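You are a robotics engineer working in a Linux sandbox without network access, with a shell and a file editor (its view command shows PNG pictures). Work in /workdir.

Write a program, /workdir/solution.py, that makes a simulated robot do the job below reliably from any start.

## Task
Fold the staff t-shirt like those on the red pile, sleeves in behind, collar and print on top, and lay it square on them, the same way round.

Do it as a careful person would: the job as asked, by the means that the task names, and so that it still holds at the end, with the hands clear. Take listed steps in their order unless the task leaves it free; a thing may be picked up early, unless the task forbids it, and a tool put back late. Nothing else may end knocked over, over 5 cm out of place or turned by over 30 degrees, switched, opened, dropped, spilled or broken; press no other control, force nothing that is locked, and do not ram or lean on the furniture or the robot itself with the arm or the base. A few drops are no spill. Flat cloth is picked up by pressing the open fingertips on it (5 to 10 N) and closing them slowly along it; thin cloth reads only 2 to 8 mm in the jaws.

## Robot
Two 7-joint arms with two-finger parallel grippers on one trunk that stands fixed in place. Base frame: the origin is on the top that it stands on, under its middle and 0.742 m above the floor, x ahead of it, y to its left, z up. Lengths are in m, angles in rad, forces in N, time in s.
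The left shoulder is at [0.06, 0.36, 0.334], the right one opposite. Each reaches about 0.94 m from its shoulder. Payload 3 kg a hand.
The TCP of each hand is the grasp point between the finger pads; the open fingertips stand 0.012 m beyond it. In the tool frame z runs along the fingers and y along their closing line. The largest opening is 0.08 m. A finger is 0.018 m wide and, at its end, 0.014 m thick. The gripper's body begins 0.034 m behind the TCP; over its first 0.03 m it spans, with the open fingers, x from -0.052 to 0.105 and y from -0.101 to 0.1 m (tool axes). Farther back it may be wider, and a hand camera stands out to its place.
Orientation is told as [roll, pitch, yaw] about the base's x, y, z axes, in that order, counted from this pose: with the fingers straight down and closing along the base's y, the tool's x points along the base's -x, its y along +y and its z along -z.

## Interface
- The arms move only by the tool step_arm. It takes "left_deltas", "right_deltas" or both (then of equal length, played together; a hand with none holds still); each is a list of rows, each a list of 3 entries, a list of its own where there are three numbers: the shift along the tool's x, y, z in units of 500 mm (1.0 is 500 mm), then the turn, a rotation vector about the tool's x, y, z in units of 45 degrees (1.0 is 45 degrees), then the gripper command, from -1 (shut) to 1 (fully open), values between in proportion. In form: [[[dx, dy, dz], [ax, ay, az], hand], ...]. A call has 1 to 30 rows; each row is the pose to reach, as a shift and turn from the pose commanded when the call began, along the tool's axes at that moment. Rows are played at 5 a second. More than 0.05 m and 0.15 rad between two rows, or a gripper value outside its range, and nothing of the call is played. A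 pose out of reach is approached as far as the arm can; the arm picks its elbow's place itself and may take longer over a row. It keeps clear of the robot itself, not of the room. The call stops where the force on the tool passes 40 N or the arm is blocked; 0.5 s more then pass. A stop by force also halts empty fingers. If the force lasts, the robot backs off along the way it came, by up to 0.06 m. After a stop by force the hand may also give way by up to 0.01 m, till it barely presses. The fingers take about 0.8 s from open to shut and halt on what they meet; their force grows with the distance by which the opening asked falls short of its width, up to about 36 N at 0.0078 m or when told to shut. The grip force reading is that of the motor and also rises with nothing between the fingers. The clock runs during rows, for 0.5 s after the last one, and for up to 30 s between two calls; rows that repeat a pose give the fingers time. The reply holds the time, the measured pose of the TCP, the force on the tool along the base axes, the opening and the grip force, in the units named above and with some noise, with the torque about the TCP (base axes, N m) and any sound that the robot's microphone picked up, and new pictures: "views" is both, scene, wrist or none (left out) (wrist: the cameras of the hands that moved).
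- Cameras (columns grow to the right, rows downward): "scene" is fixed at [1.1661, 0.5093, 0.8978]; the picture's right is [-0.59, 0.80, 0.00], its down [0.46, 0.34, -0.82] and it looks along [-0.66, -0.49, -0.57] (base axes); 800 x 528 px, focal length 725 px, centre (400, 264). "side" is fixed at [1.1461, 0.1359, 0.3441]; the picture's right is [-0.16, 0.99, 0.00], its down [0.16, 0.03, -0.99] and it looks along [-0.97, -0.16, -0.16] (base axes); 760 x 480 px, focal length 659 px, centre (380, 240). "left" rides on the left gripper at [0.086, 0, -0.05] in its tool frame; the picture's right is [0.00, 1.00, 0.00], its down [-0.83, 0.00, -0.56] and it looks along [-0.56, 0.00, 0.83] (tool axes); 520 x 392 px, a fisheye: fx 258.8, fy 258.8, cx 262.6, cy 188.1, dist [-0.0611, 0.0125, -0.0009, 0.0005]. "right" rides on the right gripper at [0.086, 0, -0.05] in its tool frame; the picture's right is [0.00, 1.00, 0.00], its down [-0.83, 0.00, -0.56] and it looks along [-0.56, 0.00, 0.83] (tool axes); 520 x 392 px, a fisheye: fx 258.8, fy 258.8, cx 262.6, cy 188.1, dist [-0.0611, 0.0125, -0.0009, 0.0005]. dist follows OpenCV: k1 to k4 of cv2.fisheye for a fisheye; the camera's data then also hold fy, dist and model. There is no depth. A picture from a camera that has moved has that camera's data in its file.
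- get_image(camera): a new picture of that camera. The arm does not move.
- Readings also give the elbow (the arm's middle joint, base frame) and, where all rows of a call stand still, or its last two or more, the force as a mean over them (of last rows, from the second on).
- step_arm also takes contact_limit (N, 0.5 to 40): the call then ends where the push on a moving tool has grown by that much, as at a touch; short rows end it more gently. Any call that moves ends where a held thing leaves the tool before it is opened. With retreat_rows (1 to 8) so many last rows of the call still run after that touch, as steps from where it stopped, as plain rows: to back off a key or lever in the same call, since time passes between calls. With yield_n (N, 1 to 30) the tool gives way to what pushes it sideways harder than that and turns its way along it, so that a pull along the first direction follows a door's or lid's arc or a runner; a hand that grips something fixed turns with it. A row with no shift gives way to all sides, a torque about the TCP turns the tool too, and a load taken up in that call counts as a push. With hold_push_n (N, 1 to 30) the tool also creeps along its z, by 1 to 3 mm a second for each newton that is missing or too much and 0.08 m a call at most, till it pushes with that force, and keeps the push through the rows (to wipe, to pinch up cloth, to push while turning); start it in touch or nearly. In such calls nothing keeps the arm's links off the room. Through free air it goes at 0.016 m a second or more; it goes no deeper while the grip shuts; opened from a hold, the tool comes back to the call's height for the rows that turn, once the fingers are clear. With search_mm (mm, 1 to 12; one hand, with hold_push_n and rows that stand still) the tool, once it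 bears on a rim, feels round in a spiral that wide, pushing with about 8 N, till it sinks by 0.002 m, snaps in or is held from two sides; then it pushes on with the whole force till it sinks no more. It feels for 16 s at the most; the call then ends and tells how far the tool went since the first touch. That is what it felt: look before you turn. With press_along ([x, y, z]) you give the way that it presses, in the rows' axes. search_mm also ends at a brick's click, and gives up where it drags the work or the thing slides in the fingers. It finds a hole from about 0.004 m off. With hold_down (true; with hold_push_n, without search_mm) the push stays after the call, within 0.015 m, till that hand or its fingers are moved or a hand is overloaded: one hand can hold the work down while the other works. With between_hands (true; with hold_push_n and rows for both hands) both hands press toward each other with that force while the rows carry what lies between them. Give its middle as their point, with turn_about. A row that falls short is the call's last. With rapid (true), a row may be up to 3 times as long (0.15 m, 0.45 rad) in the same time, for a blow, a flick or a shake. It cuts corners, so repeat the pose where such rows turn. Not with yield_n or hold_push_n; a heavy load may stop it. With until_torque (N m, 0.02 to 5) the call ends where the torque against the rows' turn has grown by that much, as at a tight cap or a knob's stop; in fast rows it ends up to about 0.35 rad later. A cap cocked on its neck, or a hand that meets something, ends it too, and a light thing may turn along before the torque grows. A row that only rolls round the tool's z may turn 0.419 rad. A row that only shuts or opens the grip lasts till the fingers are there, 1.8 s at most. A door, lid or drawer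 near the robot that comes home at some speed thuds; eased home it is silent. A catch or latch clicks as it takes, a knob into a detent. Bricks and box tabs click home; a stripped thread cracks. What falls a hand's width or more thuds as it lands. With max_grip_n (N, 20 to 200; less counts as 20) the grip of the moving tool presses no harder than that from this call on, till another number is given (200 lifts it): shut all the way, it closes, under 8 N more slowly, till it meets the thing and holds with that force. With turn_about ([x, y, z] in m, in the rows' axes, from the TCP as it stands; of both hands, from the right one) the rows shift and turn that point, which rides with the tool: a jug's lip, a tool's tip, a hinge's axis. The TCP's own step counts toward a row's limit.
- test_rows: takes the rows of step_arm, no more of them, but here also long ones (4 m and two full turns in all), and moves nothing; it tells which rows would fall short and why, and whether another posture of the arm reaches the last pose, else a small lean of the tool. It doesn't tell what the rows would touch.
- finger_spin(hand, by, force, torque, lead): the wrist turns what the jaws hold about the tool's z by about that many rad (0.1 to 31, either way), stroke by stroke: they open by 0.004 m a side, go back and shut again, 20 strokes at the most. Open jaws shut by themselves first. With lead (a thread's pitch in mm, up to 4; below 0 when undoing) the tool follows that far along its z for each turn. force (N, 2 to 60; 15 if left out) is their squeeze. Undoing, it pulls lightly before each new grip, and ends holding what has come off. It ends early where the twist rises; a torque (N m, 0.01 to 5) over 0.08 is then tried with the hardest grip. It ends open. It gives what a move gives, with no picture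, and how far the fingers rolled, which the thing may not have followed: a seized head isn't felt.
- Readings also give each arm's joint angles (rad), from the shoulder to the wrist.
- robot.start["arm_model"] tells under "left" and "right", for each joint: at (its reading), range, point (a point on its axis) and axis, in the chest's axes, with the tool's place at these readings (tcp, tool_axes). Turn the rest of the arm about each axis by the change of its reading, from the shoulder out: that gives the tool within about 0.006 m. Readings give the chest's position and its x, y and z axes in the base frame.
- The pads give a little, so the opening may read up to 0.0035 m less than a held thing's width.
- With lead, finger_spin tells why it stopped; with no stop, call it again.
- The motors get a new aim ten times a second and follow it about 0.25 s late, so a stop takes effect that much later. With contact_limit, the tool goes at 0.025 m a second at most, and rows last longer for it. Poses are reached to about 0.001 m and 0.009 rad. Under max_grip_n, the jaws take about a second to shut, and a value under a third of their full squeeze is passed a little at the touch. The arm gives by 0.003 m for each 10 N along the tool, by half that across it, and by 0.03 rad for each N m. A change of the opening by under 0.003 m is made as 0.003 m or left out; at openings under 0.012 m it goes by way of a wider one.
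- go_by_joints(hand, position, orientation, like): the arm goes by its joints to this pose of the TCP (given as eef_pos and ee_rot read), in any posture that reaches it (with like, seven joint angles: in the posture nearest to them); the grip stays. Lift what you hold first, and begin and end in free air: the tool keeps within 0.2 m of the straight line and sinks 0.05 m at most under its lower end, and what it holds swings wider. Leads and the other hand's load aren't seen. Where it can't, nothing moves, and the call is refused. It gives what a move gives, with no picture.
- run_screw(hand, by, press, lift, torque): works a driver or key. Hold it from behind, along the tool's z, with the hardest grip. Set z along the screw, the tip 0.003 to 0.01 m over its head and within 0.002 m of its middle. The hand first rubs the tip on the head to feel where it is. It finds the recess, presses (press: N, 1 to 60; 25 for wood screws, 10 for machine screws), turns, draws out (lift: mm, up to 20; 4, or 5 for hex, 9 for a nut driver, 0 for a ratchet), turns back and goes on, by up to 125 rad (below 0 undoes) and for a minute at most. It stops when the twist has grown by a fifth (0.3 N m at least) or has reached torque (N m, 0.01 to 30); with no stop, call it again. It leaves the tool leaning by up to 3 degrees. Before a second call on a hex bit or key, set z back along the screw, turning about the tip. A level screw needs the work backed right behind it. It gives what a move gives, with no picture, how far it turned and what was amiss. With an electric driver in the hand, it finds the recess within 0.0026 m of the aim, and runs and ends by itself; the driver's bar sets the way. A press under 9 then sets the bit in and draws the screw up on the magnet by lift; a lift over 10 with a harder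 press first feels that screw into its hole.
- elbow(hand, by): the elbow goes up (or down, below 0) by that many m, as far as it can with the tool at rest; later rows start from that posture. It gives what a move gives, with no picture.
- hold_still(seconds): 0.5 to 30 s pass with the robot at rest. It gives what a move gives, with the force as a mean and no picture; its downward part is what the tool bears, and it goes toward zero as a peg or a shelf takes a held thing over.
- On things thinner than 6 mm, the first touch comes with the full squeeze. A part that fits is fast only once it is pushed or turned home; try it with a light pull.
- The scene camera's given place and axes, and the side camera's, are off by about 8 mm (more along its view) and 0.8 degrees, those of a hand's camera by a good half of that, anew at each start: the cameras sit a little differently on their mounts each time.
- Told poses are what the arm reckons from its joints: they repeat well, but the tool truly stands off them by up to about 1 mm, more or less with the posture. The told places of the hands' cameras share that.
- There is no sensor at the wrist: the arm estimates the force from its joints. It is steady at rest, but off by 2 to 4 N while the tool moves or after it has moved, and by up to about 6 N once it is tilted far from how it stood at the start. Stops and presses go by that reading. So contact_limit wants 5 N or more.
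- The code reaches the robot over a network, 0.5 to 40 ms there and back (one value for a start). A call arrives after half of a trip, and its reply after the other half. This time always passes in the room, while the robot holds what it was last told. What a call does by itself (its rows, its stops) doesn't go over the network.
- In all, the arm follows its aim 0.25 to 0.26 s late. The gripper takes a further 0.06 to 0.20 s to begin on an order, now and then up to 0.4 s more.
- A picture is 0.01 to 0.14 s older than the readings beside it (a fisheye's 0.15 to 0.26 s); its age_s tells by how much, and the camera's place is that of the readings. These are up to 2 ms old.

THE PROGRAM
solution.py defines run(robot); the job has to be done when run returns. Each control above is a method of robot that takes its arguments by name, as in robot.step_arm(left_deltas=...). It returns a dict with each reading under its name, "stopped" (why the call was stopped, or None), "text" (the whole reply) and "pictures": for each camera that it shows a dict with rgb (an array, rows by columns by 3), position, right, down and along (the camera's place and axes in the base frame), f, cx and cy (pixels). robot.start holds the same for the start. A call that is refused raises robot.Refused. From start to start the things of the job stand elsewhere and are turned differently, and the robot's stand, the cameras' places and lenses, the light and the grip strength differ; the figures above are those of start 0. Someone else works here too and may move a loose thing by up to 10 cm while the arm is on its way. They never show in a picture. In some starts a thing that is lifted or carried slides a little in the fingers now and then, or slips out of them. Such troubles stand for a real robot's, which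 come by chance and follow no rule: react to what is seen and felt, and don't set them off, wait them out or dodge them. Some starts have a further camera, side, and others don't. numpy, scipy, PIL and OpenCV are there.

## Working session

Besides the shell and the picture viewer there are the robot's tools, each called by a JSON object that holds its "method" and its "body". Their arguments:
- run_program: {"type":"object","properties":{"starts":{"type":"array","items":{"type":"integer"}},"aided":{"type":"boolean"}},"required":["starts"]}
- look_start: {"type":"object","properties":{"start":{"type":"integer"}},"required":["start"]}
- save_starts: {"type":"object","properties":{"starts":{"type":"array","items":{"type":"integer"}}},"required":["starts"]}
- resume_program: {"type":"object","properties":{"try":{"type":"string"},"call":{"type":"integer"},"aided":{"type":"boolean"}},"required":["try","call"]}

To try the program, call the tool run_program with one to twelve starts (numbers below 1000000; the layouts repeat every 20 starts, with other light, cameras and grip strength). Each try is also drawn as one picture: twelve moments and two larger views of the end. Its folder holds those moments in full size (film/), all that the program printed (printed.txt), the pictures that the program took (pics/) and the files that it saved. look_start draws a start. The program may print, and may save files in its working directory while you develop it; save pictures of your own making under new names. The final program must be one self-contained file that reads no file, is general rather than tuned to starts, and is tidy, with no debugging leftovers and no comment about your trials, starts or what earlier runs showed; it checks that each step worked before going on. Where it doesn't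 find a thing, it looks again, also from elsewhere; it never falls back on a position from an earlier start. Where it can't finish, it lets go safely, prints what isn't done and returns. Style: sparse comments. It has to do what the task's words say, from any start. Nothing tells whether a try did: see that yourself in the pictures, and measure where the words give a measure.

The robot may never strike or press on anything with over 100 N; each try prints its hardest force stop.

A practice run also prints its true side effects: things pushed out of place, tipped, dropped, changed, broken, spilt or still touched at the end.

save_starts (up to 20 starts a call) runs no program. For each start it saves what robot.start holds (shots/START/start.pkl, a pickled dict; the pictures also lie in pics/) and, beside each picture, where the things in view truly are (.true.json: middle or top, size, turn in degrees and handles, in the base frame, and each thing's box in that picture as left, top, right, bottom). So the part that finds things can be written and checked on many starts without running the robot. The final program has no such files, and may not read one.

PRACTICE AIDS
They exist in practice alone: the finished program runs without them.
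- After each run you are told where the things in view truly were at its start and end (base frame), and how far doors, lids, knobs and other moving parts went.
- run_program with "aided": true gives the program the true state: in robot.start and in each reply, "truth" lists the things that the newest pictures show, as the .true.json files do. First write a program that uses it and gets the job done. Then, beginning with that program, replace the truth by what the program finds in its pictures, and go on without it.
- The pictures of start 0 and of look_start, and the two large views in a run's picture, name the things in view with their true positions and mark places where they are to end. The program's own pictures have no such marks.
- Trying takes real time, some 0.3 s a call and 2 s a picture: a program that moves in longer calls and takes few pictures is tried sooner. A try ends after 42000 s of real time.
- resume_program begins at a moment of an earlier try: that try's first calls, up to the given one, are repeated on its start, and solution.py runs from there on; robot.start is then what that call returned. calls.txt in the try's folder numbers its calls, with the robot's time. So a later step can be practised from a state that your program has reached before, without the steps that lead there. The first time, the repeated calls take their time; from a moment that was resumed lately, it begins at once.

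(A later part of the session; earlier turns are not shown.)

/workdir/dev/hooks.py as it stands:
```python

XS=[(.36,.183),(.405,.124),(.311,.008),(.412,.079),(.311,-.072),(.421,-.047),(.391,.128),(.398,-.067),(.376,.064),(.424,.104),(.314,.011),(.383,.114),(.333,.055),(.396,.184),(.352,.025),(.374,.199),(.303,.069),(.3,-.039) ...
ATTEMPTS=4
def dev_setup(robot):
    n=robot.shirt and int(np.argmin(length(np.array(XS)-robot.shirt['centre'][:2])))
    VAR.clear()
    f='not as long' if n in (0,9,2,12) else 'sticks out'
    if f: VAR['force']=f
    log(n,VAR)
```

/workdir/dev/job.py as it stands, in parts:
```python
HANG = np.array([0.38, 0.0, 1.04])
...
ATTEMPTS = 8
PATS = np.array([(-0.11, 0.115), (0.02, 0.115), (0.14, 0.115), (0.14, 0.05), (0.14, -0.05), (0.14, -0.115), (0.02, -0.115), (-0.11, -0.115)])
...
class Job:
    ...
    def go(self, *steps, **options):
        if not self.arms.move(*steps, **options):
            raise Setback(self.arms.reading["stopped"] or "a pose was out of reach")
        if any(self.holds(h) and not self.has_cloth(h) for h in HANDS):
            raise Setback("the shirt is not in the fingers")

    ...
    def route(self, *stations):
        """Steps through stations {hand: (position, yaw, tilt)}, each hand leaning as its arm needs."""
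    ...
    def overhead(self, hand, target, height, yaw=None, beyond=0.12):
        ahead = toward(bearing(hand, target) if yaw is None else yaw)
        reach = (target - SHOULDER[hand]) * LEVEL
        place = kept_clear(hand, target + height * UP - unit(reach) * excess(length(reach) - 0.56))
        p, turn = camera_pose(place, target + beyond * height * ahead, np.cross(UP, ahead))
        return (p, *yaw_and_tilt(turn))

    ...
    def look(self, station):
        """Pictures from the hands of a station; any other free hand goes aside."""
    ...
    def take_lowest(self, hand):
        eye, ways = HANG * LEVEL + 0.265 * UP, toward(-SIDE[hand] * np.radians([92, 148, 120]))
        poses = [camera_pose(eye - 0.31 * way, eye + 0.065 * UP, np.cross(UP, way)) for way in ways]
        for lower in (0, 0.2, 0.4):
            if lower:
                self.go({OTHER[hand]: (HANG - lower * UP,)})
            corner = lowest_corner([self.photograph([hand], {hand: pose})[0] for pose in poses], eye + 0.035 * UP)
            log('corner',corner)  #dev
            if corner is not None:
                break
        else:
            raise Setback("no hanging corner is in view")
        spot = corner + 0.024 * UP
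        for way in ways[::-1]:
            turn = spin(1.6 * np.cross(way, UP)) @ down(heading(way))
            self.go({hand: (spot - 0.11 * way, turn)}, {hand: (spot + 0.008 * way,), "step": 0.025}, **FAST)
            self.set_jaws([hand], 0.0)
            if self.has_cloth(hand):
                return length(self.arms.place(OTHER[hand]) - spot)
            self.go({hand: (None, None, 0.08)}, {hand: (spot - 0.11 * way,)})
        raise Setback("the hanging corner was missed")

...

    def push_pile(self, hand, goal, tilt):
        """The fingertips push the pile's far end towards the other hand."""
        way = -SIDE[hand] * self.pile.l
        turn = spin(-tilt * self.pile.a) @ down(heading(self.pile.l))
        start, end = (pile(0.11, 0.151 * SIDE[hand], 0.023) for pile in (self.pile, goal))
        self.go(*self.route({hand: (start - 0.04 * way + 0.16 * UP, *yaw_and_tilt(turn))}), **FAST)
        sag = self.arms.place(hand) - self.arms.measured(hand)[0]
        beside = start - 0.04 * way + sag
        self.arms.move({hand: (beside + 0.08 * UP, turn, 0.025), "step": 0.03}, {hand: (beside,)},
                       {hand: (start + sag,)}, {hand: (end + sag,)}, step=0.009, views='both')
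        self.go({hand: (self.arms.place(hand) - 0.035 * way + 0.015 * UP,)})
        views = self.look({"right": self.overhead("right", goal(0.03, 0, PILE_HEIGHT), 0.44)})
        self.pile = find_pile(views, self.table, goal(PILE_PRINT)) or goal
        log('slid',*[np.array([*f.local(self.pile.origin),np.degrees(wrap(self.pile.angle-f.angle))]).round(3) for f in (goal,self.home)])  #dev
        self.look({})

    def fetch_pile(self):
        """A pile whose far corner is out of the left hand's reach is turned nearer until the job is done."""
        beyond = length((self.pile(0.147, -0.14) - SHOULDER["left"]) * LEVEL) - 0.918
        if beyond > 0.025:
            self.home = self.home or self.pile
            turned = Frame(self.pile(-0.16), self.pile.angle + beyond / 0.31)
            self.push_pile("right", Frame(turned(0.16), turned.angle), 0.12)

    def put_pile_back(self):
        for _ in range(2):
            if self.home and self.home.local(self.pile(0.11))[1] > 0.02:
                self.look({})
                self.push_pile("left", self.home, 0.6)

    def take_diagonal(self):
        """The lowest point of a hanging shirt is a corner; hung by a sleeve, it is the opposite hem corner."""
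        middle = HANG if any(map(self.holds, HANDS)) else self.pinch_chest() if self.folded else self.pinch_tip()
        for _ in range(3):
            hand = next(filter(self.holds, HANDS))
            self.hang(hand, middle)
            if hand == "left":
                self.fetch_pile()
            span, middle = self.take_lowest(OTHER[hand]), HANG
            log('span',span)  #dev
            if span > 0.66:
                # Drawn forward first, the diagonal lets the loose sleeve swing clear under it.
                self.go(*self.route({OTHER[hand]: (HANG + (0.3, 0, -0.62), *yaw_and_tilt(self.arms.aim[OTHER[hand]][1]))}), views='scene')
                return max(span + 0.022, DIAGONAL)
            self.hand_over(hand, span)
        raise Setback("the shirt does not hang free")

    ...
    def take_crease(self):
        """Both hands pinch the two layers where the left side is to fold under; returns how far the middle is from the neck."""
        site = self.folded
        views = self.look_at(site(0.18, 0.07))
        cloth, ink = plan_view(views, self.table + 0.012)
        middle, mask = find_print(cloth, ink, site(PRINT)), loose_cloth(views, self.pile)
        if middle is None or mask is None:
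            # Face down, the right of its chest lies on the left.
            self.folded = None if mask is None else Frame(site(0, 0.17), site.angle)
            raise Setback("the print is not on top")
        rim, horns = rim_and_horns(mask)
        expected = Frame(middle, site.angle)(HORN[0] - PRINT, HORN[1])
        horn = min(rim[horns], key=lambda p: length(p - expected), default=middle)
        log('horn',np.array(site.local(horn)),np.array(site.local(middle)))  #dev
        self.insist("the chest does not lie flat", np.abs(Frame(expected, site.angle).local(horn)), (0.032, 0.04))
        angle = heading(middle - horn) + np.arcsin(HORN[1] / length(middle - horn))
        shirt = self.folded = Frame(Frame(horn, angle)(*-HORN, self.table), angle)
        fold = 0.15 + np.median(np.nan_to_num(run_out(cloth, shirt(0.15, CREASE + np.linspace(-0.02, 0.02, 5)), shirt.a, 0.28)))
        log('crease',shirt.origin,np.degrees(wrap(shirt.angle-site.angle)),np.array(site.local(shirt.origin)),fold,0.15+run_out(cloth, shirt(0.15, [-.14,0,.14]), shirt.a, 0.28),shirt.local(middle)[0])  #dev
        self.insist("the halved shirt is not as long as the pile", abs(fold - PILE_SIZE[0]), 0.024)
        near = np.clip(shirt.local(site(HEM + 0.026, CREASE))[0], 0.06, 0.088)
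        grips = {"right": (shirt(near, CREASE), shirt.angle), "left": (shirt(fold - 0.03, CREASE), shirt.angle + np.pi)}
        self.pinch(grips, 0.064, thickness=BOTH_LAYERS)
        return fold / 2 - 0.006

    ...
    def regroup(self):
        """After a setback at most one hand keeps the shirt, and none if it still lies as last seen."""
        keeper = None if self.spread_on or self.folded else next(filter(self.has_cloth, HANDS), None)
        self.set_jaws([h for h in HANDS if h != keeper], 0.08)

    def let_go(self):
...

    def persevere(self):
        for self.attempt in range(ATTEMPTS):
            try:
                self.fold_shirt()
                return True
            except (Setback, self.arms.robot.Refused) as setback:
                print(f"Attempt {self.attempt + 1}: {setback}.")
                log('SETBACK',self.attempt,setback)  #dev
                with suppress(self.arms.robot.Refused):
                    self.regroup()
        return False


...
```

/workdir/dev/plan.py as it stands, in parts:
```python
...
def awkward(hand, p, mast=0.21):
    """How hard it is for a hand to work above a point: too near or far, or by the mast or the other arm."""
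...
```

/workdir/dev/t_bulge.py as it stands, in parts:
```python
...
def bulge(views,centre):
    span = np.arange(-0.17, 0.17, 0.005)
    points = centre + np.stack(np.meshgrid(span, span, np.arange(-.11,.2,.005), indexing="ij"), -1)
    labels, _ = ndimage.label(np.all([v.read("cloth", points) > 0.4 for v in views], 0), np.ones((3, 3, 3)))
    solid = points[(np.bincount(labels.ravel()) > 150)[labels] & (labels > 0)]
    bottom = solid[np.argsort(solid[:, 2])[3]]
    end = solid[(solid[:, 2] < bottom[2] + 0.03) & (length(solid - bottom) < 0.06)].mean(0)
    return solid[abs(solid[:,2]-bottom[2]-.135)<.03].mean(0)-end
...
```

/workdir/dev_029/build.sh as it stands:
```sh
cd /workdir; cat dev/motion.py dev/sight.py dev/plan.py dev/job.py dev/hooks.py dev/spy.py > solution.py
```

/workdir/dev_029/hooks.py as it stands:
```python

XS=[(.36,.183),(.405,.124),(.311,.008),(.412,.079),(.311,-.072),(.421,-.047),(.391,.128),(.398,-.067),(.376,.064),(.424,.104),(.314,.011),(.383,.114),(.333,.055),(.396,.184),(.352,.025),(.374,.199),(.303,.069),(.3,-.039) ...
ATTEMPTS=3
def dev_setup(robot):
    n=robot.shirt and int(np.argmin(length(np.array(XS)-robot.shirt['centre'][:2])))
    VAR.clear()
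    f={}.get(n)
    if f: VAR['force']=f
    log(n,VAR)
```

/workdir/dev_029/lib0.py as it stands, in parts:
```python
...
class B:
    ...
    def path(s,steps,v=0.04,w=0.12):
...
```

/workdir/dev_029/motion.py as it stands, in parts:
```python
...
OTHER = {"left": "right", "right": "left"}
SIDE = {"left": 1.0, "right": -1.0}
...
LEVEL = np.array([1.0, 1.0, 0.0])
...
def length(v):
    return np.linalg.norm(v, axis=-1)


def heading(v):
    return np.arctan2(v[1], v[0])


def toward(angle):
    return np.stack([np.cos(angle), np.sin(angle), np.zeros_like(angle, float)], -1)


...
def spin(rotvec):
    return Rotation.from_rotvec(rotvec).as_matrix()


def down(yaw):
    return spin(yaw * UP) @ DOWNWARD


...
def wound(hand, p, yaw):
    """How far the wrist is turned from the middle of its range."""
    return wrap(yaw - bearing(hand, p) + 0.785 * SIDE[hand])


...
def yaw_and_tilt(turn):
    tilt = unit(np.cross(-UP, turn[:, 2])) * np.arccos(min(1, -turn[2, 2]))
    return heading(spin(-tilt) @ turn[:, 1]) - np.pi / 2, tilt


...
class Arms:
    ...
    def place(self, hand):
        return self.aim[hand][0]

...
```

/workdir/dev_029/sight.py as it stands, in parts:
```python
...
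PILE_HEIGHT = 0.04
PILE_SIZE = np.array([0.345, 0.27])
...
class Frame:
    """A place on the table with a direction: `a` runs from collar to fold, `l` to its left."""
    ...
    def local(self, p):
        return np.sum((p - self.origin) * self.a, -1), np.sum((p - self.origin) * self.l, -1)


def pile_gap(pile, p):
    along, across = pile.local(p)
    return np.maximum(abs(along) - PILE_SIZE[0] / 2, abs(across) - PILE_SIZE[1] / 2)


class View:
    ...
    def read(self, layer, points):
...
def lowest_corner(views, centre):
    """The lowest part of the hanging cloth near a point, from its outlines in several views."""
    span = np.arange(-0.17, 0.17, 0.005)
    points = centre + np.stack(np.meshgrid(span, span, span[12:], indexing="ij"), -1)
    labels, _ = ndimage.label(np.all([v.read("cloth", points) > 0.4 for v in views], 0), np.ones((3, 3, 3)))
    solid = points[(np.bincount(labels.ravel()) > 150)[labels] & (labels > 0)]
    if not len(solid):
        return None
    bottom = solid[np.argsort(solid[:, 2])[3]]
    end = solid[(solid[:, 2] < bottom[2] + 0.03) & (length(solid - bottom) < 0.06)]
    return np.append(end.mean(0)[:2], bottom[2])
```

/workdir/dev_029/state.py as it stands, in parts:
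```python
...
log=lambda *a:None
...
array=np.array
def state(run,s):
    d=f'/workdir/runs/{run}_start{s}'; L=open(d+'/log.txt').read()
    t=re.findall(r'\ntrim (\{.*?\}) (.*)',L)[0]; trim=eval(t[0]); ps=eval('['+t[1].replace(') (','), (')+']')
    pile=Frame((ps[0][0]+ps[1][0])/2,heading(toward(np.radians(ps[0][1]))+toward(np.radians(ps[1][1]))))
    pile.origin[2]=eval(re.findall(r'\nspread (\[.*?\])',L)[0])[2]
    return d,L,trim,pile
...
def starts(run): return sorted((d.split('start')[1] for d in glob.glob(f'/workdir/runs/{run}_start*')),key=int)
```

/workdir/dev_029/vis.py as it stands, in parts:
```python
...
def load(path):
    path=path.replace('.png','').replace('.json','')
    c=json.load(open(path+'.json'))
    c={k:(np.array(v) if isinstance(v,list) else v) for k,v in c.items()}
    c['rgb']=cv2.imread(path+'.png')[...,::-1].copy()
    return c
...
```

```bash
cd /workdir && cat dev/end.py dev/fake.py dev/resume.py dev/state.py dev/pick.py; python3 dev/end.py 030
```

```text
# end.py run [starts]: true corners (cm) in the true pile frame at the first check, thickness
import sys,re,ast,json,glob,numpy as np; sys.path.insert(0,'dev')
from pick import truths
run=sys.argv[1]
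for s in sys.argv[2:] or sorted((d.split('start')[1] for d in glob.glob(f'runs/{run}_start*')),key=int):
    d=f'runs/{run}_start{s}'; L=open(d+'/log.txt').read()
    if 'middle of the pile' not in L: continue
    m=re.findall(r'   pile (.*)',L[:L.index('middle of the pile')])[::-1]
    P=ast.literal_eval(m[0]) if m else {'centre':[.355,-.071,.023],'yaw':103} if s=='26' else [t for t in json.load(open(f'shots/{int(s)%20}/pics/000_scene.true.json'))['things'] if t['name'].startswith('folded')][0]
    a=np.radians(P['yaw']-90); R=np.array([[np.cos(a),np.sin(a),0],[-np.sin(a),np.cos(a),0],[0,0,1]]); T=truths(d)
    n=int(re.findall(r'# (\d+) look/photo',L[:L.index('middle of the pile')])[-1]); t=T[n]
    f=lambda p:'(%5.1f,%5.1f,%3.1f)'%tuple(100*(R@(np.array(p)-P['centre'])-[0,0,.01]))
    print(s,*re.findall(r"'t': (\S+), 'lean': ([\d.]+)",L)[:1],*map(f,t['corners']),'N',f(t['neck']),'C',f(t['centre']),'top %.1f'%(100*(t['top_z']-P['centre'][2]-.01)))
    print('     ',*[n+f(c) for n,c in zip(('H0','H1','S2','S3'),t['own_corners'])])
# kinematic dry run with a rough IK: catches exceptions, over-long rows, joint limits
import sys,pickle,json,os,glob,numpy as np,cv2
sys.path.insert(0,'/workdir/dev'); import vis
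from scipy.spatial.transform import Rotation as Rot
from scipy.optimize import least_squares
R0=np.diag([-1.,1,-1])
def rod(a,t):
    K=np.array([[0,-a[2],a[1]],[a[2],0,-a[0]],[-a[1],a[0],0]]); return np.eye(3)+np.sin(t)*K+(1-np.cos(t))*K@K
def fk(m,q):
    R=np.eye(3);t=np.zeros(3);A=[];P=[]
    for a,p,d in zip(m['axis'],m['point'],q-np.array(m['at'])):
        a=np.array(a)/np.linalg.norm(a);p=np.array(p)+[0,0,.334];A.append(R@a);P.append(R@p+t)
        r=rod(a,d); t=t+R@(p-r@p); R=R@r
    p=R@(np.array(m['tcp'])+[0,0,.334])+t;A=np.array(A);P=np.array(P)
    return p,R@np.array(m['tool_axes']).T,np.vstack([np.cross(A,p-P).T,A.T]),P
def ik(m,q,p,R):
    lo,hi=np.array(m['range']).T;lo[3]=.55;mid=(lo+hi)/2
    for i in range(25):
        a,b,J,_=fk(m,q);e=np.r_[p-a,Rot.from_matrix(R@b.T).as_rotvec()]
        u=(q-mid)/(hi-mid); W=np.diag(np.maximum(1-u**4,.01)); Ji=W@J.T@np.linalg.inv(J@W@J.T+2e-4*np.eye(6))
        dq=Ji@e+(np.eye(7)-Ji@J)@(-.05*u**5-.02*u*[0,0,1,0,0,0,0])*(i<8); q=np.clip(q+dq/max(1,abs(dq).max()/.2),lo,hi)
        if i>8 and np.linalg.norm(e)<1e-3: break
    return q,np.linalg.norm(e[:3]),np.linalg.norm(e[3:])
class Fake:
    class Refused(Exception): pass
    def __init__(s,n):
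        s.start=pickle.load(open(f'/workdir/shots/{n}/start.pkl','rb')); s.start['truth']=json.load(open(f'/workdir/shots/{n}/pics/000_scene.true.json'))['things']
        s.st=dict(s.start); s.st.pop('truth'); s.st['pictures']={}; s.n=0; s.q={h:np.array(s.start[h+'_joint angles']) for h in('left','right')}; s.z=s.start['truth'][1]['foot_top_z'][0]-.02
        s.src=[vis.load(glob.glob(f'/workdir/runs/00[89]_start{n}')[0]+'/c001_'+h) for h in('left','right')]
    def pose(s,h): return np.array(s.st[h+'_eef_pos']),Rot.from_euler('xyz',s.st[h+'_ee_rot']).as_matrix()@R0
    def pic(s,h):
        c=dict(s.start['pictures'][h]);p,R=s.pose(h);c['position']=p+R@solution.CAMERA_AT;c['right'],c['down'],c['along']=(R@solution.CAMERA_AXES).T
        v,u=np.indices((392,520));x,y=(u-c['cx'])/c['f'],(v-c['cy'])/c['fy'];td=np.hypot(x,y)+1e-9;t=td.copy()
        for i in range(6): t=td/np.polyval([*c['dist'][::-1],1],t*t)
        d=np.stack([np.sin(t)*x/td,np.sin(t)*y/td,np.cos(t)],-1)@np.array([c['right'],c['down'],c['along']])
        P=c['position']+d*((c['position'][2]-.01)/np.maximum(-d[...,2],1e-3))[...,None];src=s.src[1];uv=vis.project(src,P).astype('f')
        c['rgb']=cv2.remap(src['rgb'],uv[...,0],uv[...,1],1);return c
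    def step_arm(s,rapid=False,**k):
        s.n+=1; s.st['pictures']={}; s.st['stopped']=None
        for h in('left','right'):
            rows=k.get(h+'_deltas')
            if not rows: continue
            assert len(rows)<=30; json.dumps(rows)
            p,R=s.pose(h)
            d=np.array([[0,0,0]]+[r[0] for r in rows])*.5; w=Rot.from_rotvec(np.array([[0,0,0]]+[r[1] for r in rows])*np.pi/4)
            m=3 if rapid else 1
            assert np.linalg.norm(np.diff(d,axis=0),axis=1).max()<=.05*m and (w[:-1].inv()*w[1:]).magnitude().max()<=.15*m
            assert all(abs(r[2])<=1 for r in rows); bad=[]
            for i in range(1,len(d)):
                s.q[h],e,f=ik(s.start['arm_model'][h],s.q[h],p+R@d[i],R@w[i].as_matrix())
                if e>.005 or f>.03: bad.append((i,round(e,3),round(f,2),np.round(p+R@d[i],2).tolist(),np.round(s.q[h],1).tolist()))
            if bad: print('  IK',s.n,[f.name for f in __import__('traceback').extract_stack()][3:-4],h,len(bad),*map(str,max(bad,key=lambda b:b[1]+.1*b[2])))
            e=p+R@d[-1]
            if k.get('contact_limit') or k.get('hold_push_n'): e[2]=s.z+.016; s.st['stopped']='touch' if k.get('contact_limit') else None
            s.st[h+'_eef_pos']=list(e); s.st[h+'_ee_rot']=list(Rot.from_matrix(R@w[-1].as_matrix()@R0).as_euler('xyz')); n=len(rows)
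            s.st[h+'_gripper_width']=max(.005,(rows[-1][2]+1)*.04); s.st[h+'_joint angles']=np.round(s.q[h],2).tolist()
            if k.get('views') in('both','wrist'): s.st['pictures'][h]=s.pic(h)
        s.st['time_s']+=n*.2+.5
        return dict(s.st)
    def get_image(s,camera): s.n+=1; return dict(s.st,pictures={camera:s.pic(camera) if camera in s.q else s.start['pictures'][camera]})
    def hold_still(s,seconds): s.n+=1; return dict(s.st)
os.makedirs('/tmp/fk',exist_ok=True); os.chdir('/tmp/fk'); sys.path.insert(0,'/workdir')
import solution,time
if os.path.exists('/workdir/dev/patch.py'): exec(open('/workdir/dev/patch.py').read())
for n in sys.argv[1:]:
    t=time.time(); f=Fake(n); solution.run(f); print(n,round(f.st['time_s']),f.n,round(time.time()-t,1))
# resume.py run start 'VAR dict' 'code': builds a solution.py that restores the job's state and runs the code
import sys,subprocess; sys.path.insert(0,'/workdir/dev')
from state import *
run,s,var,code=sys.argv[1:5]; d,L,trim,pile=state(run,s)
ns=[int(n) for n in re.findall(r'# (\d+) look/photo',L)[:4]]
b=find_brink([view(d,n,h,trim) for n,h in zip([ns[0]]+ns,('left','right','right','right','left'))],pile)
o,a=re.findall(r'\nspread (\[.*?\]) (\S+)',L)[0]
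body=f'''
def run(robot):
    VAR.update({var}); job=Job(robot); A=job.arms
    job.trim={{h:np.array(v) for h,v in { {h:v.tolist() for h,v in trim.items()} }.items()}}
    job.pile=Frame({pile.origin.tolist()},{pile.angle}); job.table=job.pile.origin[2]; job.brink=Frame({b.origin.tolist()},{b.angle})
    r=Frame({o},np.radians({a})); site=Frame(r(.013,.005),r.angle-.33); half=halving_site(job.pile,job.brink)
    {code}
'''
open('/workdir/solution.py','w').write(''.join(open(f'/workdir/dev/{n}.py').read() for n in('motion','sight','plan','job'))+body+open('/workdir/dev/spy.py').read())
# state.py: job state and views of a logged try
import sys,re,glob,numpy as np
sys.path.insert(0,'/workdir/dev')
from vis import load,grid
src=''.join(open(f'/workdir/dev/{n}.py').read() for n in ('motion','sight','plan'))
log=lambda *a:None
exec(src)
array=np.array
def state(run,s):
    d=f'/workdir/runs/{run}_start{s}'; L=open(d+'/log.txt').read()
    t=re.findall(r'\ntrim (\{.*?\}) (.*)',L)[0]; trim=eval(t[0]); ps=eval('['+t[1].replace(') (','), (')+']')
    pile=Frame((ps[0][0]+ps[1][0])/2,heading(toward(np.radians(ps[0][1]))+toward(np.radians(ps[1][1]))))
    pile.origin[2]=eval(re.findall(r'\nspread (\[.*?\])',L)[0])[2]
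    return d,L,trim,pile
def view(d,n,h,trim): return View(load(f'{d}/c{int(n):03d}_{h}.png'),trim[h])
def starts(run): return sorted((d.split('start')[1] for d in glob.glob(f'/workdir/runs/{run}_start*')),key=int)
# pick.py run fnpattern index cam starts... -> prints picture files of the index-th call whose fn matches and has pictures
import sys,re,os,glob
def pick(run,pat,idx,cam,s):
    d=f'runs/{run}_start{s}'; c=[]
    for l in open(d+'/log.txt'):
        m=re.match(r'# (\d+) (\S+)',l)
        if m and re.search(pat,m[2]):
            fs=[f for k in(['left','right'] if cam=='hand' else [cam]) for f in glob.glob(f'{d}/c{int(m[1]):03d}_{k}.png')]
            if fs: c.append(fs[0])
    return c if idx=='all' else c[int(idx):][:1] if -len(c)<=int(idx) else []
if __name__=='__main__':
    print(*[f for s in sys.argv[5:] for i in sys.argv[3].split(',') for f in pick(*sys.argv[1:3],i,sys.argv[4],s)])
def truths(d):
    import ast
    T={};n=0
    for l in open(d+'/log.txt'):
        if l.startswith('# '): n=int(l.split()[1])
        elif l.startswith('   truth'): T[n]=ast.literal_eval(l[9:])
    return T
def at(f):
    T=truths(os.path.dirname(f)); n=int(os.path.basename(f)[1:4]); return T[max(k for k in T if k<=n)]
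141 (-15.7, 13.7,0.1) (-15.0,-13.5,0.0) ( 18.1,-11.4,2.6) ( 17.8, 12.6,1.2) N (-16.8,  1.1,0.2) C (  2.0, -0.1,1.2) top 4.6
      H0( -8.3, -0.1,0.2) H1( -9.9,  3.0,0.6) S2( -5.0, -6.4,1.2) S3( -4.4,  4.3,0.1)
144 (-15.1, 14.6,1.7) (-15.7,-12.8,1.5) ( 17.7,-10.2,2.0) ( 17.8, 12.3,2.1) N (-16.2,  0.4,0.1) C (  1.9,  0.1,1.1) top 4.5
      H0( -9.5,  0.1,0.1) H1(-10.9,  3.9,0.4) S2( -5.4, -5.4,0.9) S3( -2.9,  5.7,0.3)
145 (-15.1, 14.6,1.6) (-15.4,-14.3,0.8) ( 17.2,-11.4,1.1) ( 18.8, 11.8,1.7) N (-16.2,  0.5,0.1) C (  2.0,  0.2,1.0) top 3.7
      H0( -9.8, -0.1,0.1) H1(-10.0,  4.1,0.3) S2( -4.2, -5.2,0.9) S3( -4.1,  5.8,-0.0)
147 (-16.0, 14.1,2.0) (-15.2,-13.6,-0.0) ( 18.4,-12.3,1.6) ( 17.5, 13.4,2.2) N (-16.1,  1.3,0.1) C (  1.8,  0.1,1.0) top 3.3
      H0(-11.2, -2.0,0.1) H1(-10.8,  3.7,0.4) S2( -3.8, -6.2,0.9) S3( -4.5,  5.6,0.1)
148 (-15.3,-14.2,-0.2) ( 16.9, -9.8,3.4) ( 17.8, 12.6,0.7) (-15.8, 12.6,1.7) N (-16.4,  0.8,0.3) C (  1.8,  0.0,1.2) top 5.2
      H0( -9.0,  0.1,0.3) H1( -9.6,  5.0,1.5) S2( -5.0, -2.7,1.3) S3( -4.3,  4.9,0.1)
149 (-17.2,-12.3,1.7) ( 18.4,-12.4,1.8) ( 19.3, 12.1,1.1) (-15.3, 13.1,0.4) N (-17.2, -0.2,0.1) C (  2.4, -0.2,1.1) top 3.5
      H0( -7.5,  2.4,0.3) H1( -8.3,  3.8,0.6) S2( -5.2, -5.0,0.9) S3( -2.8,  6.8,0.1)
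152 (-15.4, 12.8,0.5) (-16.1,-13.3,1.2) ( 17.1,-10.0,2.8) ( 18.3, 13.1,1.7) N (-16.2, -0.5,0.1) C (  1.4, -0.2,1.2) top 3.9
      H0(-12.6, -1.4,0.1) H1( -9.7,  3.4,1.5) S2( -4.5, -5.9,1.9) S3( -4.6,  3.8,0.1)
155 (-14.7, 14.7,1.0) (-17.7,-13.0,0.5) ( 16.2,-12.2,1.8) ( 17.9, 13.0,0.8) N (-16.8,  1.7,0.2) C (  0.8,  0.0,1.1) top 3.3
      H0(-12.2,  1.0,0.4) H1(-10.8,  3.9,0.3) S2( -4.0, -5.2,1.4) S3( -7.0,  5.9,0.1)
157 (-15.6, 14.4,0.9) (-15.5,-14.0,0.7) ( 17.5,-13.1,0.7) ( 18.2, 13.2,1.1) N (-16.5,  0.4,0.1) C (  1.8, -0.0,1.0) top 3.4
      H0(-10.2, -1.7,0.1) H1( -9.4,  3.1,0.5) S2( -4.6, -5.2,0.9) S3( -4.6,  5.2,-0.0)
158 (-14.9, 14.6,1.1) (-14.6,-14.2,0.2) ( 19.3,-11.7,1.8) ( 18.7, 12.8,1.1) N (-16.0,  1.3,0.1) C (  2.3,  0.1,1.0) top 3.2
      H0( -8.6, -1.9,0.5) H1(-10.0,  4.0,0.6) S2( -4.8, -5.8,1.1) S3( -4.8,  5.8,0.1)
```

```bash
cd /workdir && grep -B3 -m1 'insist the shirt is not in the middle' runs/030_start144/log.txt | cut -c1-900; grep -m1 -A0 '   truth' runs/030_start144/log.txt | cut -c1-900; python3 -c "
import json;[print(t) for t in json.load(open('shots/4/pics/000_scene.true.json'))['things']]"; cat dev/patch.py
```

```text
   truth {'name': 'staff t-shirt', 'centre': [0.514, -0.315, 0.046], 'corners': [[0.298, -0.371, 0.052], [0.519, -0.533, 0.05], [0.689, -0.244, 0.055], [0.505, -0.115, 0.056]], 'top_z': 0.08, 'own_corners': [[0.449, -0.408, 0.036], [0.409, -0.398, 0.039], [0.517, -0.406, 0.044], [0.441, -0.322, 0.038]], 'lies_open': 0.28, 'neck': [0.408, -0.461, 0.036]}
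# 90 fold_shirt/check_pile get_image ['taken']
   truth {'name': 'staff t-shirt', 'centre': [0.514, -0.315, 0.046], 'corners': [[0.298, -0.371, 0.052], [0.519, -0.533, 0.05], [0.689, -0.244, 0.055], [0.505, -0.115, 0.056]], 'top_z': 0.08, 'own_corners': [[0.449, -0.408, 0.036], [0.409, -0.398, 0.039], [0.517, -0.406, 0.044], [0.441, -0.322, 0.038]], 'lies_open': 0.28, 'neck': [0.408, -0.461, 0.036]}
insist the shirt is not in the middle of the pile [0.0028, 0.0084] 0.028
   truth {'name': 'staff t-shirt', 'centre': [0.311, -0.072, 0.039], 'corners': [[0.212, -0.071, 0.057], [0.315, -0.187, -0.002], [0.465, -0.028, 0.003], [0.296, 0.058, 0.006]], 'top_z': 0.14, 'own_corners': [[0.378, -0.138, 0.0], [0.29, -0.076, -0.003], [0.459, -0.052, 0.007], [0.31, -0.163, -0.003]], 'lies_open': 0.12, 'neck': [0.265, 0.033, 0.0]}
{'name': 'staff t-shirt', 'centre': [0.311, -0.072, 0.041], 'corners': [[0.212, -0.071, 0.059], [0.315, -0.187, 0.0], [0.465, -0.028, 0.004], [0.296, 0.058, 0.007]], 'top_z': 0.141, 'own_corners': [[0.378, -0.138, 0.002], [0.29, -0.076, -0.001], [0.459, -0.052, 0.009], [0.31, -0.163, -0.002]], 'lies_open': 0.12, 'neck': [0.265, 0.033, 0.002], 'box': [387, 305, 577, 470]}
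{'name': 'folded staff t-shirt', 'centre': [0.505, -0.331, 0.027], 'size': [0.286, 0.372, 0.02], 'yaw': 145.0, 'tilt': 0, 'foot_top_z': [0.017, 0.036], 'box': [251, 485, 570, 528]}
{'name': 'folded staff t-shirt', 'centre': [0.503, -0.323, 0.007], 'size': [0.286, 0.372, 0.02], 'yaw': 142.0, 'tilt': 0, 'foot_top_z': [-0.003, 0.017], 'box': [560, 503, 572, 528]}
S=solution
S.lowest_corner=lambda v,a:np.array([.39,.02,.29])
S.find_collar=lambda m,e:(e,[e(-.016+np.arange(70)*.0025*.45,s*(.08+np.arange(70)*.0025*.89))*S.LEVEL for s in(1,-1)])
def patched(name,**fake):
    o=getattr(S.Job,name)
    def f(s,*a):
        old={k:getattr(S,k) for k in fake}
        for k,v in fake.items(): setattr(S,k,(lambda v,n:lambda *a:v(n))(v,s.folded))
        try: return o(s,*a)
        finally:
            for k,v in old.items(): setattr(S,k,v)
    setattr(S.Job,name,f)
patched('take_crease',run_out=lambda n:np.array([.2]),rim_and_horns=lambda n:(np.array([n(-.016,.08)*S.LEVEL]),[0]),find_print=lambda n:n(.24)*S.LEVEL,loose_cloth=lambda n:1)
patched('look_at_collar',loose_cloth=lambda n:1)
patched('check_pile',find_print=lambda n:n(.24)*S.LEVEL,sides=lambda n:(0,0,*np.array([[.14],[.14],[.17],[.18]])))
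Fake.elbow=lambda s,**k:dict(s.st)
Fake.go_by_joints=lambda s,**k:dict(s.st)
S.find_hem=lambda c,s:np.array([.04,.22])
if os.environ.get('FAR'):
    _lp=S.Job.locate_pile
    def lp(s):
        _lp(s); d=np.array([.105,-.027,0]); s.pile.origin+=d; s.brink.origin+=d
        S.find_pile=lambda v,t,near,fit=0:None
    S.Job.locate_pile=lp
```

```bash
cd /workdir && cat > dev/t_tipgap.py <<'E'
import sys; sys.path.insert(0,'dev')
from state import *
out=[]
for run in ('022','024','028','029','030'):
  for s in starts(run):
    try: d,L,trim,pile=state(run,s)
    except Exception: continue
    p=np.array(eval(re.findall(r"\npinch \{'left': \((\[.*?\])",L)[0]))
    out.append((round(float(pile_gap(pile,p)),3),int(s)%20))
print(sorted(out)[:20])
E
python3 dev/t_tipgap.py
cp -r dev dev_030
python3 - <<'E'
import re
j=open('dev/job.py').read()
def rep(a,b):
    global j
    assert j.count(a)==1,(a,j.count(a)); j=j.replace(a,b)
rep('''    def push_pile(self, hand, goal, tilt):
        """The fingertips push the pile's far end towards the other hand."""
        way = -SIDE[hand] * self.pile.l
        turn = spin(-tilt * self.pile.a) @ down(heading(self.pile.l))
        start, end = (pile(0.11, 0.151 * SIDE[hand], 0.023) for pile in (self.pile, goal))
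''','''    def push_pile(self, hand, goal):
        """The fingertips push the pile's far end towards the other hand."""
        way = -SIDE[hand] * self.pile.l
        start, end = (pile(0.11, 0.151 * SIDE[hand], 0.023) for pile in (self.pile, goal))
        backhand = hand == "left" and abs(wound(hand, end, heading(-way))) < 2.4
        turn = spin(-(0.6 if backhand else 0.12) * self.pile.a) @ down(heading(-way if backhand else way))
''')
rep('''        if beyond > 0.025:
            self.home = self.home or self.pile
''','''        if beyond > 0.025 and not self.home:
            self.home = self.pile
''')
rep('Frame(turned(0.16), turned.angle), 0.12)','Frame(turned(0.16), turned.angle))')
rep('self.push_pile("left", self.home, 0.6)','self.push_pile("left", self.home)')
rep('abs(fold - PILE_SIZE[0]), 0.024)','abs(fold - 0.005 - PILE_SIZE[0]), 0.03)')
rep('''            corner = lowest_corner([''','''            corner, bulge = lowest_corner([''')
rep("log('corner',corner)","log('corner',corner,bulge)")
rep('return length(self.arms.place(OTHER[hand]) - spot)','return length(self.arms.place(OTHER[hand]) - spot), bulge')
rep('''            span, middle = self.take_lowest(OTHER[hand]), HANG
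''','''            (span, bulge), middle = self.take_lowest(OTHER[hand]), HANG
''')
rep('''                # Drawn forward first, the diagonal lets the loose sleeve swing clear under it.
                self.go(*self.route({OTHER[hand]: (HANG + (0.3, 0, -0.62), *yaw_and_tilt(self.arms.aim[OTHER[hand]][1]))}), views='scene')
''','''                self.swing_clear(hand, bulge)
''')
rep('''    def push_pile(''','''    def swing_clear(self, hand, bulge):
        """Drawn away from the loose sleeve, the diagonal lets it swing clear underneath."""
        shifts = {OTHER[hand]: (0.3, 0, -0.62)}
        if bulge @ toward(3.6) < 0.035:
            shifts = {hand: (0.14, -0.03 * SIDE[hand], -0.1), OTHER[hand]: (-0.14, 0.07 * SIDE[hand], -0.72)}
        log('swing',hand,len(shifts),bulge@toward(3.6))  #dev
        self.go(*self.route({h: (HANG + s, *yaw_and_tilt(self.arms.aim[h][1])) for h, s in shifts.items()}), views='scene')

    def push_pile(''')
rep('''    def persevere(self):
        for self.attempt''','''    def persevere(self):
        previous = None
        for self.attempt''')
rep('''                with suppress(self.arms.robot.Refused):
                    self.regroup()
''','''                with suppress(Setback, self.arms.robot.Refused):
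                    self.regroup()
                    if str(setback) == previous:
                        self.let_go()
                previous = None if str(setback) == previous else str(setback)
''')
open('dev/job.py','w').write(j)
j=open('dev/sight.py').read()
rep('''"""The lowest part of the hanging cloth near a point, from its outlines in several views."""''','''"""The lowest part of the hanging cloth and how it bulges sideways above that, from its outlines in several views."""')
rep('span, span, span[12:], indexing','span, span, np.arange(-0.11, 0.2, 0.005), indexing')
rep('''    if not len(solid):
        return None
''','''    if not len(solid):
        return None, None
''')
rep('''    return np.append(end.mean(0)[:2], bottom[2])''','''    corner = np.append(end.mean(0)[:2], bottom[2])
    above = solid[abs(solid[:, 2] - bottom[2] - 0.135) < 0.03]
    return corner, ((above if len(above) else solid).mean(0) - corner) * LEVEL''')
open('dev/sight.py','w').write(j)
j=open('dev/patch.py').read()
rep("lambda v,a:np.array([.39,.02,.29])","lambda v,a:(np.array([.39,.02,.29]),np.array([float(os.environ.get('B',-.06)),0,0]))")
open('dev/patch.py','w').write(j)
E
sh dev/build.sh; B=0 timeout 500 python3 dev/fake.py 5 2>&1 | cut -c1-220 | head -20
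```

```text
[(0.071, 11), (0.074, 11), (0.074, 11), (0.079, 4), (0.08, 4), (0.08, 4), (0.081, 4), (0.098, 7), (0.1, 7), (0.1, 7), (0.101, 7), (0.122, 0), (0.123, 0), (0.123, 0), (0.188, 8), (0.189, 8), (0.191, 17), (0.192, 17), (0.192, 17), (0.193, 17)]
Attempt 1: FORCED the shirt sticks out over the pile.
5 384 183 23.4  File "<stdin>", line 68
    return corner, ((above if len(above) else solid).mean(0) - corner) * LEVEL''')
                                                                              ^
SyntaxError: unterminated triple-quoted string literal (detected at line 72)
```

```bash
cd /workdir && diff -q dev/job.py dev_030/job.py; diff -q dev/sight.py dev_030/sight.py
cat > dev/ed.py <<'E'
# ed.py < script : blocks "@@ file" / "<<<<" old "====" new ">>>>"
import sys,re
texts={}
for name,body in re.findall(r'^@@ (\S+)\n(.*?)(?=^@@ |\Z)',sys.stdin.read(),re.S|re.M):
    t=texts.get(name) or open(name).read()
    for a,b in re.findall(r'^<<<<\n(.*?)\n====\n(.*?)\n?^>>>>',body,re.S|re.M):
        assert t.count(a)==1,(name,a,t.count(a)); t=t.replace(a,b)
    texts[name]=t
for n,t in texts.items(): open(n,'w').write(t)
print('edited',*texts)
E
python3 dev/ed.py <<'E'
@@ dev/job.py
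<<<<
    def push_pile(self, hand, goal, tilt):
====
    def push_pile(self, hand, goal):
>>>>
<<<<
        turn = spin(-tilt * self.pile.a) @ down(heading(self.pile.l))
        start, end = (pile(0.11, 0.151 * SIDE[hand], 0.023) for pile in (self.pile, goal))
====
        start, end = (pile(0.11, 0.151 * SIDE[hand], 0.023) for pile in (self.pile, goal))
        backhand = hand == "left" and abs(wound(hand, end, heading(-way))) < 2.4
        turn = spin(-(0.6 if backhand else 0.12) * self.pile.a) @ down(heading(-way if backhand else way))
>>>>
<<<<
        if beyond > 0.025:
            self.home = self.home or self.pile
====
        if beyond > 0.025 and not self.home:
            self.home = self.pile
>>>>
<<<<
Frame(turned(0.16), turned.angle), 0.12)
====
Frame(turned(0.16), turned.angle))
>>>>
<<<<
self.push_pile("left", self.home, 0.6)
====
self.push_pile("left", self.home)
>>>>
<<<<
abs(fold - PILE_SIZE[0]), 0.024)
====
abs(fold - 0.005 - PILE_SIZE[0]), 0.03)
>>>>
<<<<
            corner = lowest_corner([
====
            corner, bulge = lowest_corner([
>>>>
<<<<
log('corner',corner)
====
log('corner',corner,bulge)
>>>>
<<<<
return length(self.arms.place(OTHER[hand]) - spot)
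====
return length(self.arms.place(OTHER[hand]) - spot), bulge
>>>>
<<<<
            span, middle = self.take_lowest(OTHER[hand]), HANG
====
            (span, bulge), middle = self.take_lowest(OTHER[hand]), HANG
>>>>
<<<<
                # Drawn forward first, the diagonal lets the loose sleeve swing clear under it.
                self.go(*self.route({OTHER[hand]: (HANG + (0.3, 0, -0.62), *yaw_and_tilt(self.arms.aim[OTHER[hand]][1]))}), views='scene')
====
                self.swing_clear(hand, bulge)
>>>>
<<<<
    def push_pile(
====
    def swing_clear(self, hand, bulge):
        """Drawn away from the loose sleeve, the diagonal lets it swing clear underneath."""
        shifts = {OTHER[hand]: (0.3, 0, -0.62)}
        if bulge @ toward(3.6) < 0.035:
            shifts = {hand: (0.14, -0.03 * SIDE[hand], -0.1), OTHER[hand]: (-0.14, 0.07 * SIDE[hand], -0.72)}
        log('swing',hand,len(shifts),bulge@toward(3.6))  #dev
        self.go(*self.route({h: (HANG + s, *yaw_and_tilt(self.arms.aim[h][1])) for h, s in shifts.items()}), views='scene')

    def push_pile(
>>>>
<<<<
        for self.attempt in range(ATTEMPTS):
====
        previous = None
        for self.attempt in range(ATTEMPTS):
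>>>>
<<<<
                with suppress(self.arms.robot.Refused):
                    self.regroup()
====
                with suppress(Setback, self.arms.robot.Refused):
                    self.regroup()
                    if str(setback) == previous:
                        self.let_go()
                previous = None if str(setback) == previous else str(setback)
>>>>
<<<<
key=lambda t: self.brink.local(t[0])[0] > 0.01)
====
key=lambda t: self.brink.local(t[0])[0] > 0.01 or pile_gap(self.pile, t[0]) < 0.035)
>>>>
@@ dev/sight.py
<<<<
The lowest part of the hanging cloth near a point, from its outlines in several views.
====
The lowest part of the hanging cloth and how it bulges sideways above that, from its outlines in several views.
>>>>
<<<<
span, span, span[12:], indexing
====
span, span, np.arange(-0.11, 0.2, 0.005), indexing
>>>>
<<<<
    if not len(solid):
        return None
====
    if not len(solid):
        return None, None
>>>>
<<<<
    return np.append(end.mean(0)[:2], bottom[2])
====
    corner = np.append(end.mean(0)[:2], bottom[2])
    above = solid[abs(solid[:, 2] - bottom[2] - 0.135) < 0.03]
    return corner, ((above if len(above) else solid).mean(0) - corner) * LEVEL
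>>>>
@@ dev/patch.py
<<<<
lambda v,a:np.array([.39,.02,.29])
====
lambda v,a:(np.array([.39,.02,.29]),np.array([float(os.environ.get('B',-.06)),0,0]))
>>>>
E
sh dev/build.sh; B=0 timeout 500 python3 dev/fake.py 5 2>&1 | cut -c1-220 | head -20; cat dev/stands.py
```

```text
edited dev/job.py dev/sight.py dev/patch.py
Attempt 1: FORCED the shirt sticks out over the pile.
5 383 183 26.2
# distinct (heap, pile) placements per layout over all aided runs and saved starts
import re,glob,json,collections,numpy as np
D=collections.defaultdict(lambda:collections.defaultdict(set))
for d in glob.glob('runs/0[12345]*_start*'):
    try: L=open(d+'/log.txt').read(3000)
    except Exception: continue
    t=re.findall(r'   truth (.*)',L); p=re.findall(r'   pile (.*)',L); s=int(d.split('start')[1])
    if t and p and eval(t[0])['lies_open']==.12: P=eval(p[0]); D[s%20][(*np.round(P['centre'][:2],2).tolist(),P['yaw'])].add(s)
for d in glob.glob('shots/*'):
    s=int(d[6:]); T=[t for f in glob.glob(d+'/pics/*.true.json') for t in json.load(open(f))['things'] if t['name'].startswith('folded') and t['centre'][2]>.014]
    if T: D[s%20][(*np.round(T[0]['centre'][:2],2).tolist(),T[0]['yaw'])].add(s)
for n in sorted(D): print(n,*[f'{k}x{len(v)}'+(str(sorted(v)[:3]) if len(D[n])>1 else '') for k,v in sorted(D[n].items(),key=lambda kv:-len(kv[1]))])
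```

```bash
cd /workdir && python3 dev/ed.py <<'E'
@@ dev/hooks.py
<<<<
    f='not as long' if n in (0,9,2,12) else 'sticks out'
====
    f='not as long' if n in (2,) else 'sticks out' if n in (4,8,15,18,7) else None
>>>>
@@ dev/job.py
<<<<
(0.02, -0.115), (-0.11, -0.115)])
====
(0.02, -0.115), (-0.11, -0.115),
                 (-0.08, -0.04), (-0.08, 0.04), (0.03, 0.04), (0.03, -0.04)])
>>>>
<<<<
            if awkward("right", p) < 0.04:
====
            if length(p-self.pile(*PATS[8],PILE_HEIGHT))<.001 or length(p-self.pile(*PATS[0],PILE_HEIGHT))<.001: self.look({"right": self.overhead("right", self.pile.origin, 0.5)}); log('midpat')  #dev
            if awkward("right", p) < 0.04:
>>>>
E
sh dev/build.sh; FAR=1 timeout 500 python3 dev/fake.py 17 1 2>&1 | cut -c1-220 | head -20
```

```text
edited dev/hooks.py dev/job.py
17 261 118 19.8
EXC
1 2 1 0.4
```

```bash
cd /workdir && tail -12 /tmp/fk/log.txt | cut -c1-200
```

```text
    ~~~~~~~~~~~~~~~~^^
  File "<string>", line 22, in lp
  File "/workdir/solution.py", line 689, in locate_pile
    rough, survey = self.search("the pile", lambda views: find_pile(views, self.table))
                    ~~~~~~~~~~~^^^^^^^^^^^^^^^^^^^^^^^^^^^^^^^^^^^^^^^^^^^^^^^^^^^^^^^^
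  File "/workdir/solution.py", line 642, in search
    found = find(views)
  File "/workdir/solution.py", line 689, in <lambda>
    rough, survey = self.search("the pile", lambda views: find_pile(views, self.table))
                                                          ~~~~~~~~~^^^^^^^^^^^^^^^^^^^
TypeError: lp.<locals>.<lambda>() missing 1 required positional argument: 'near'
```

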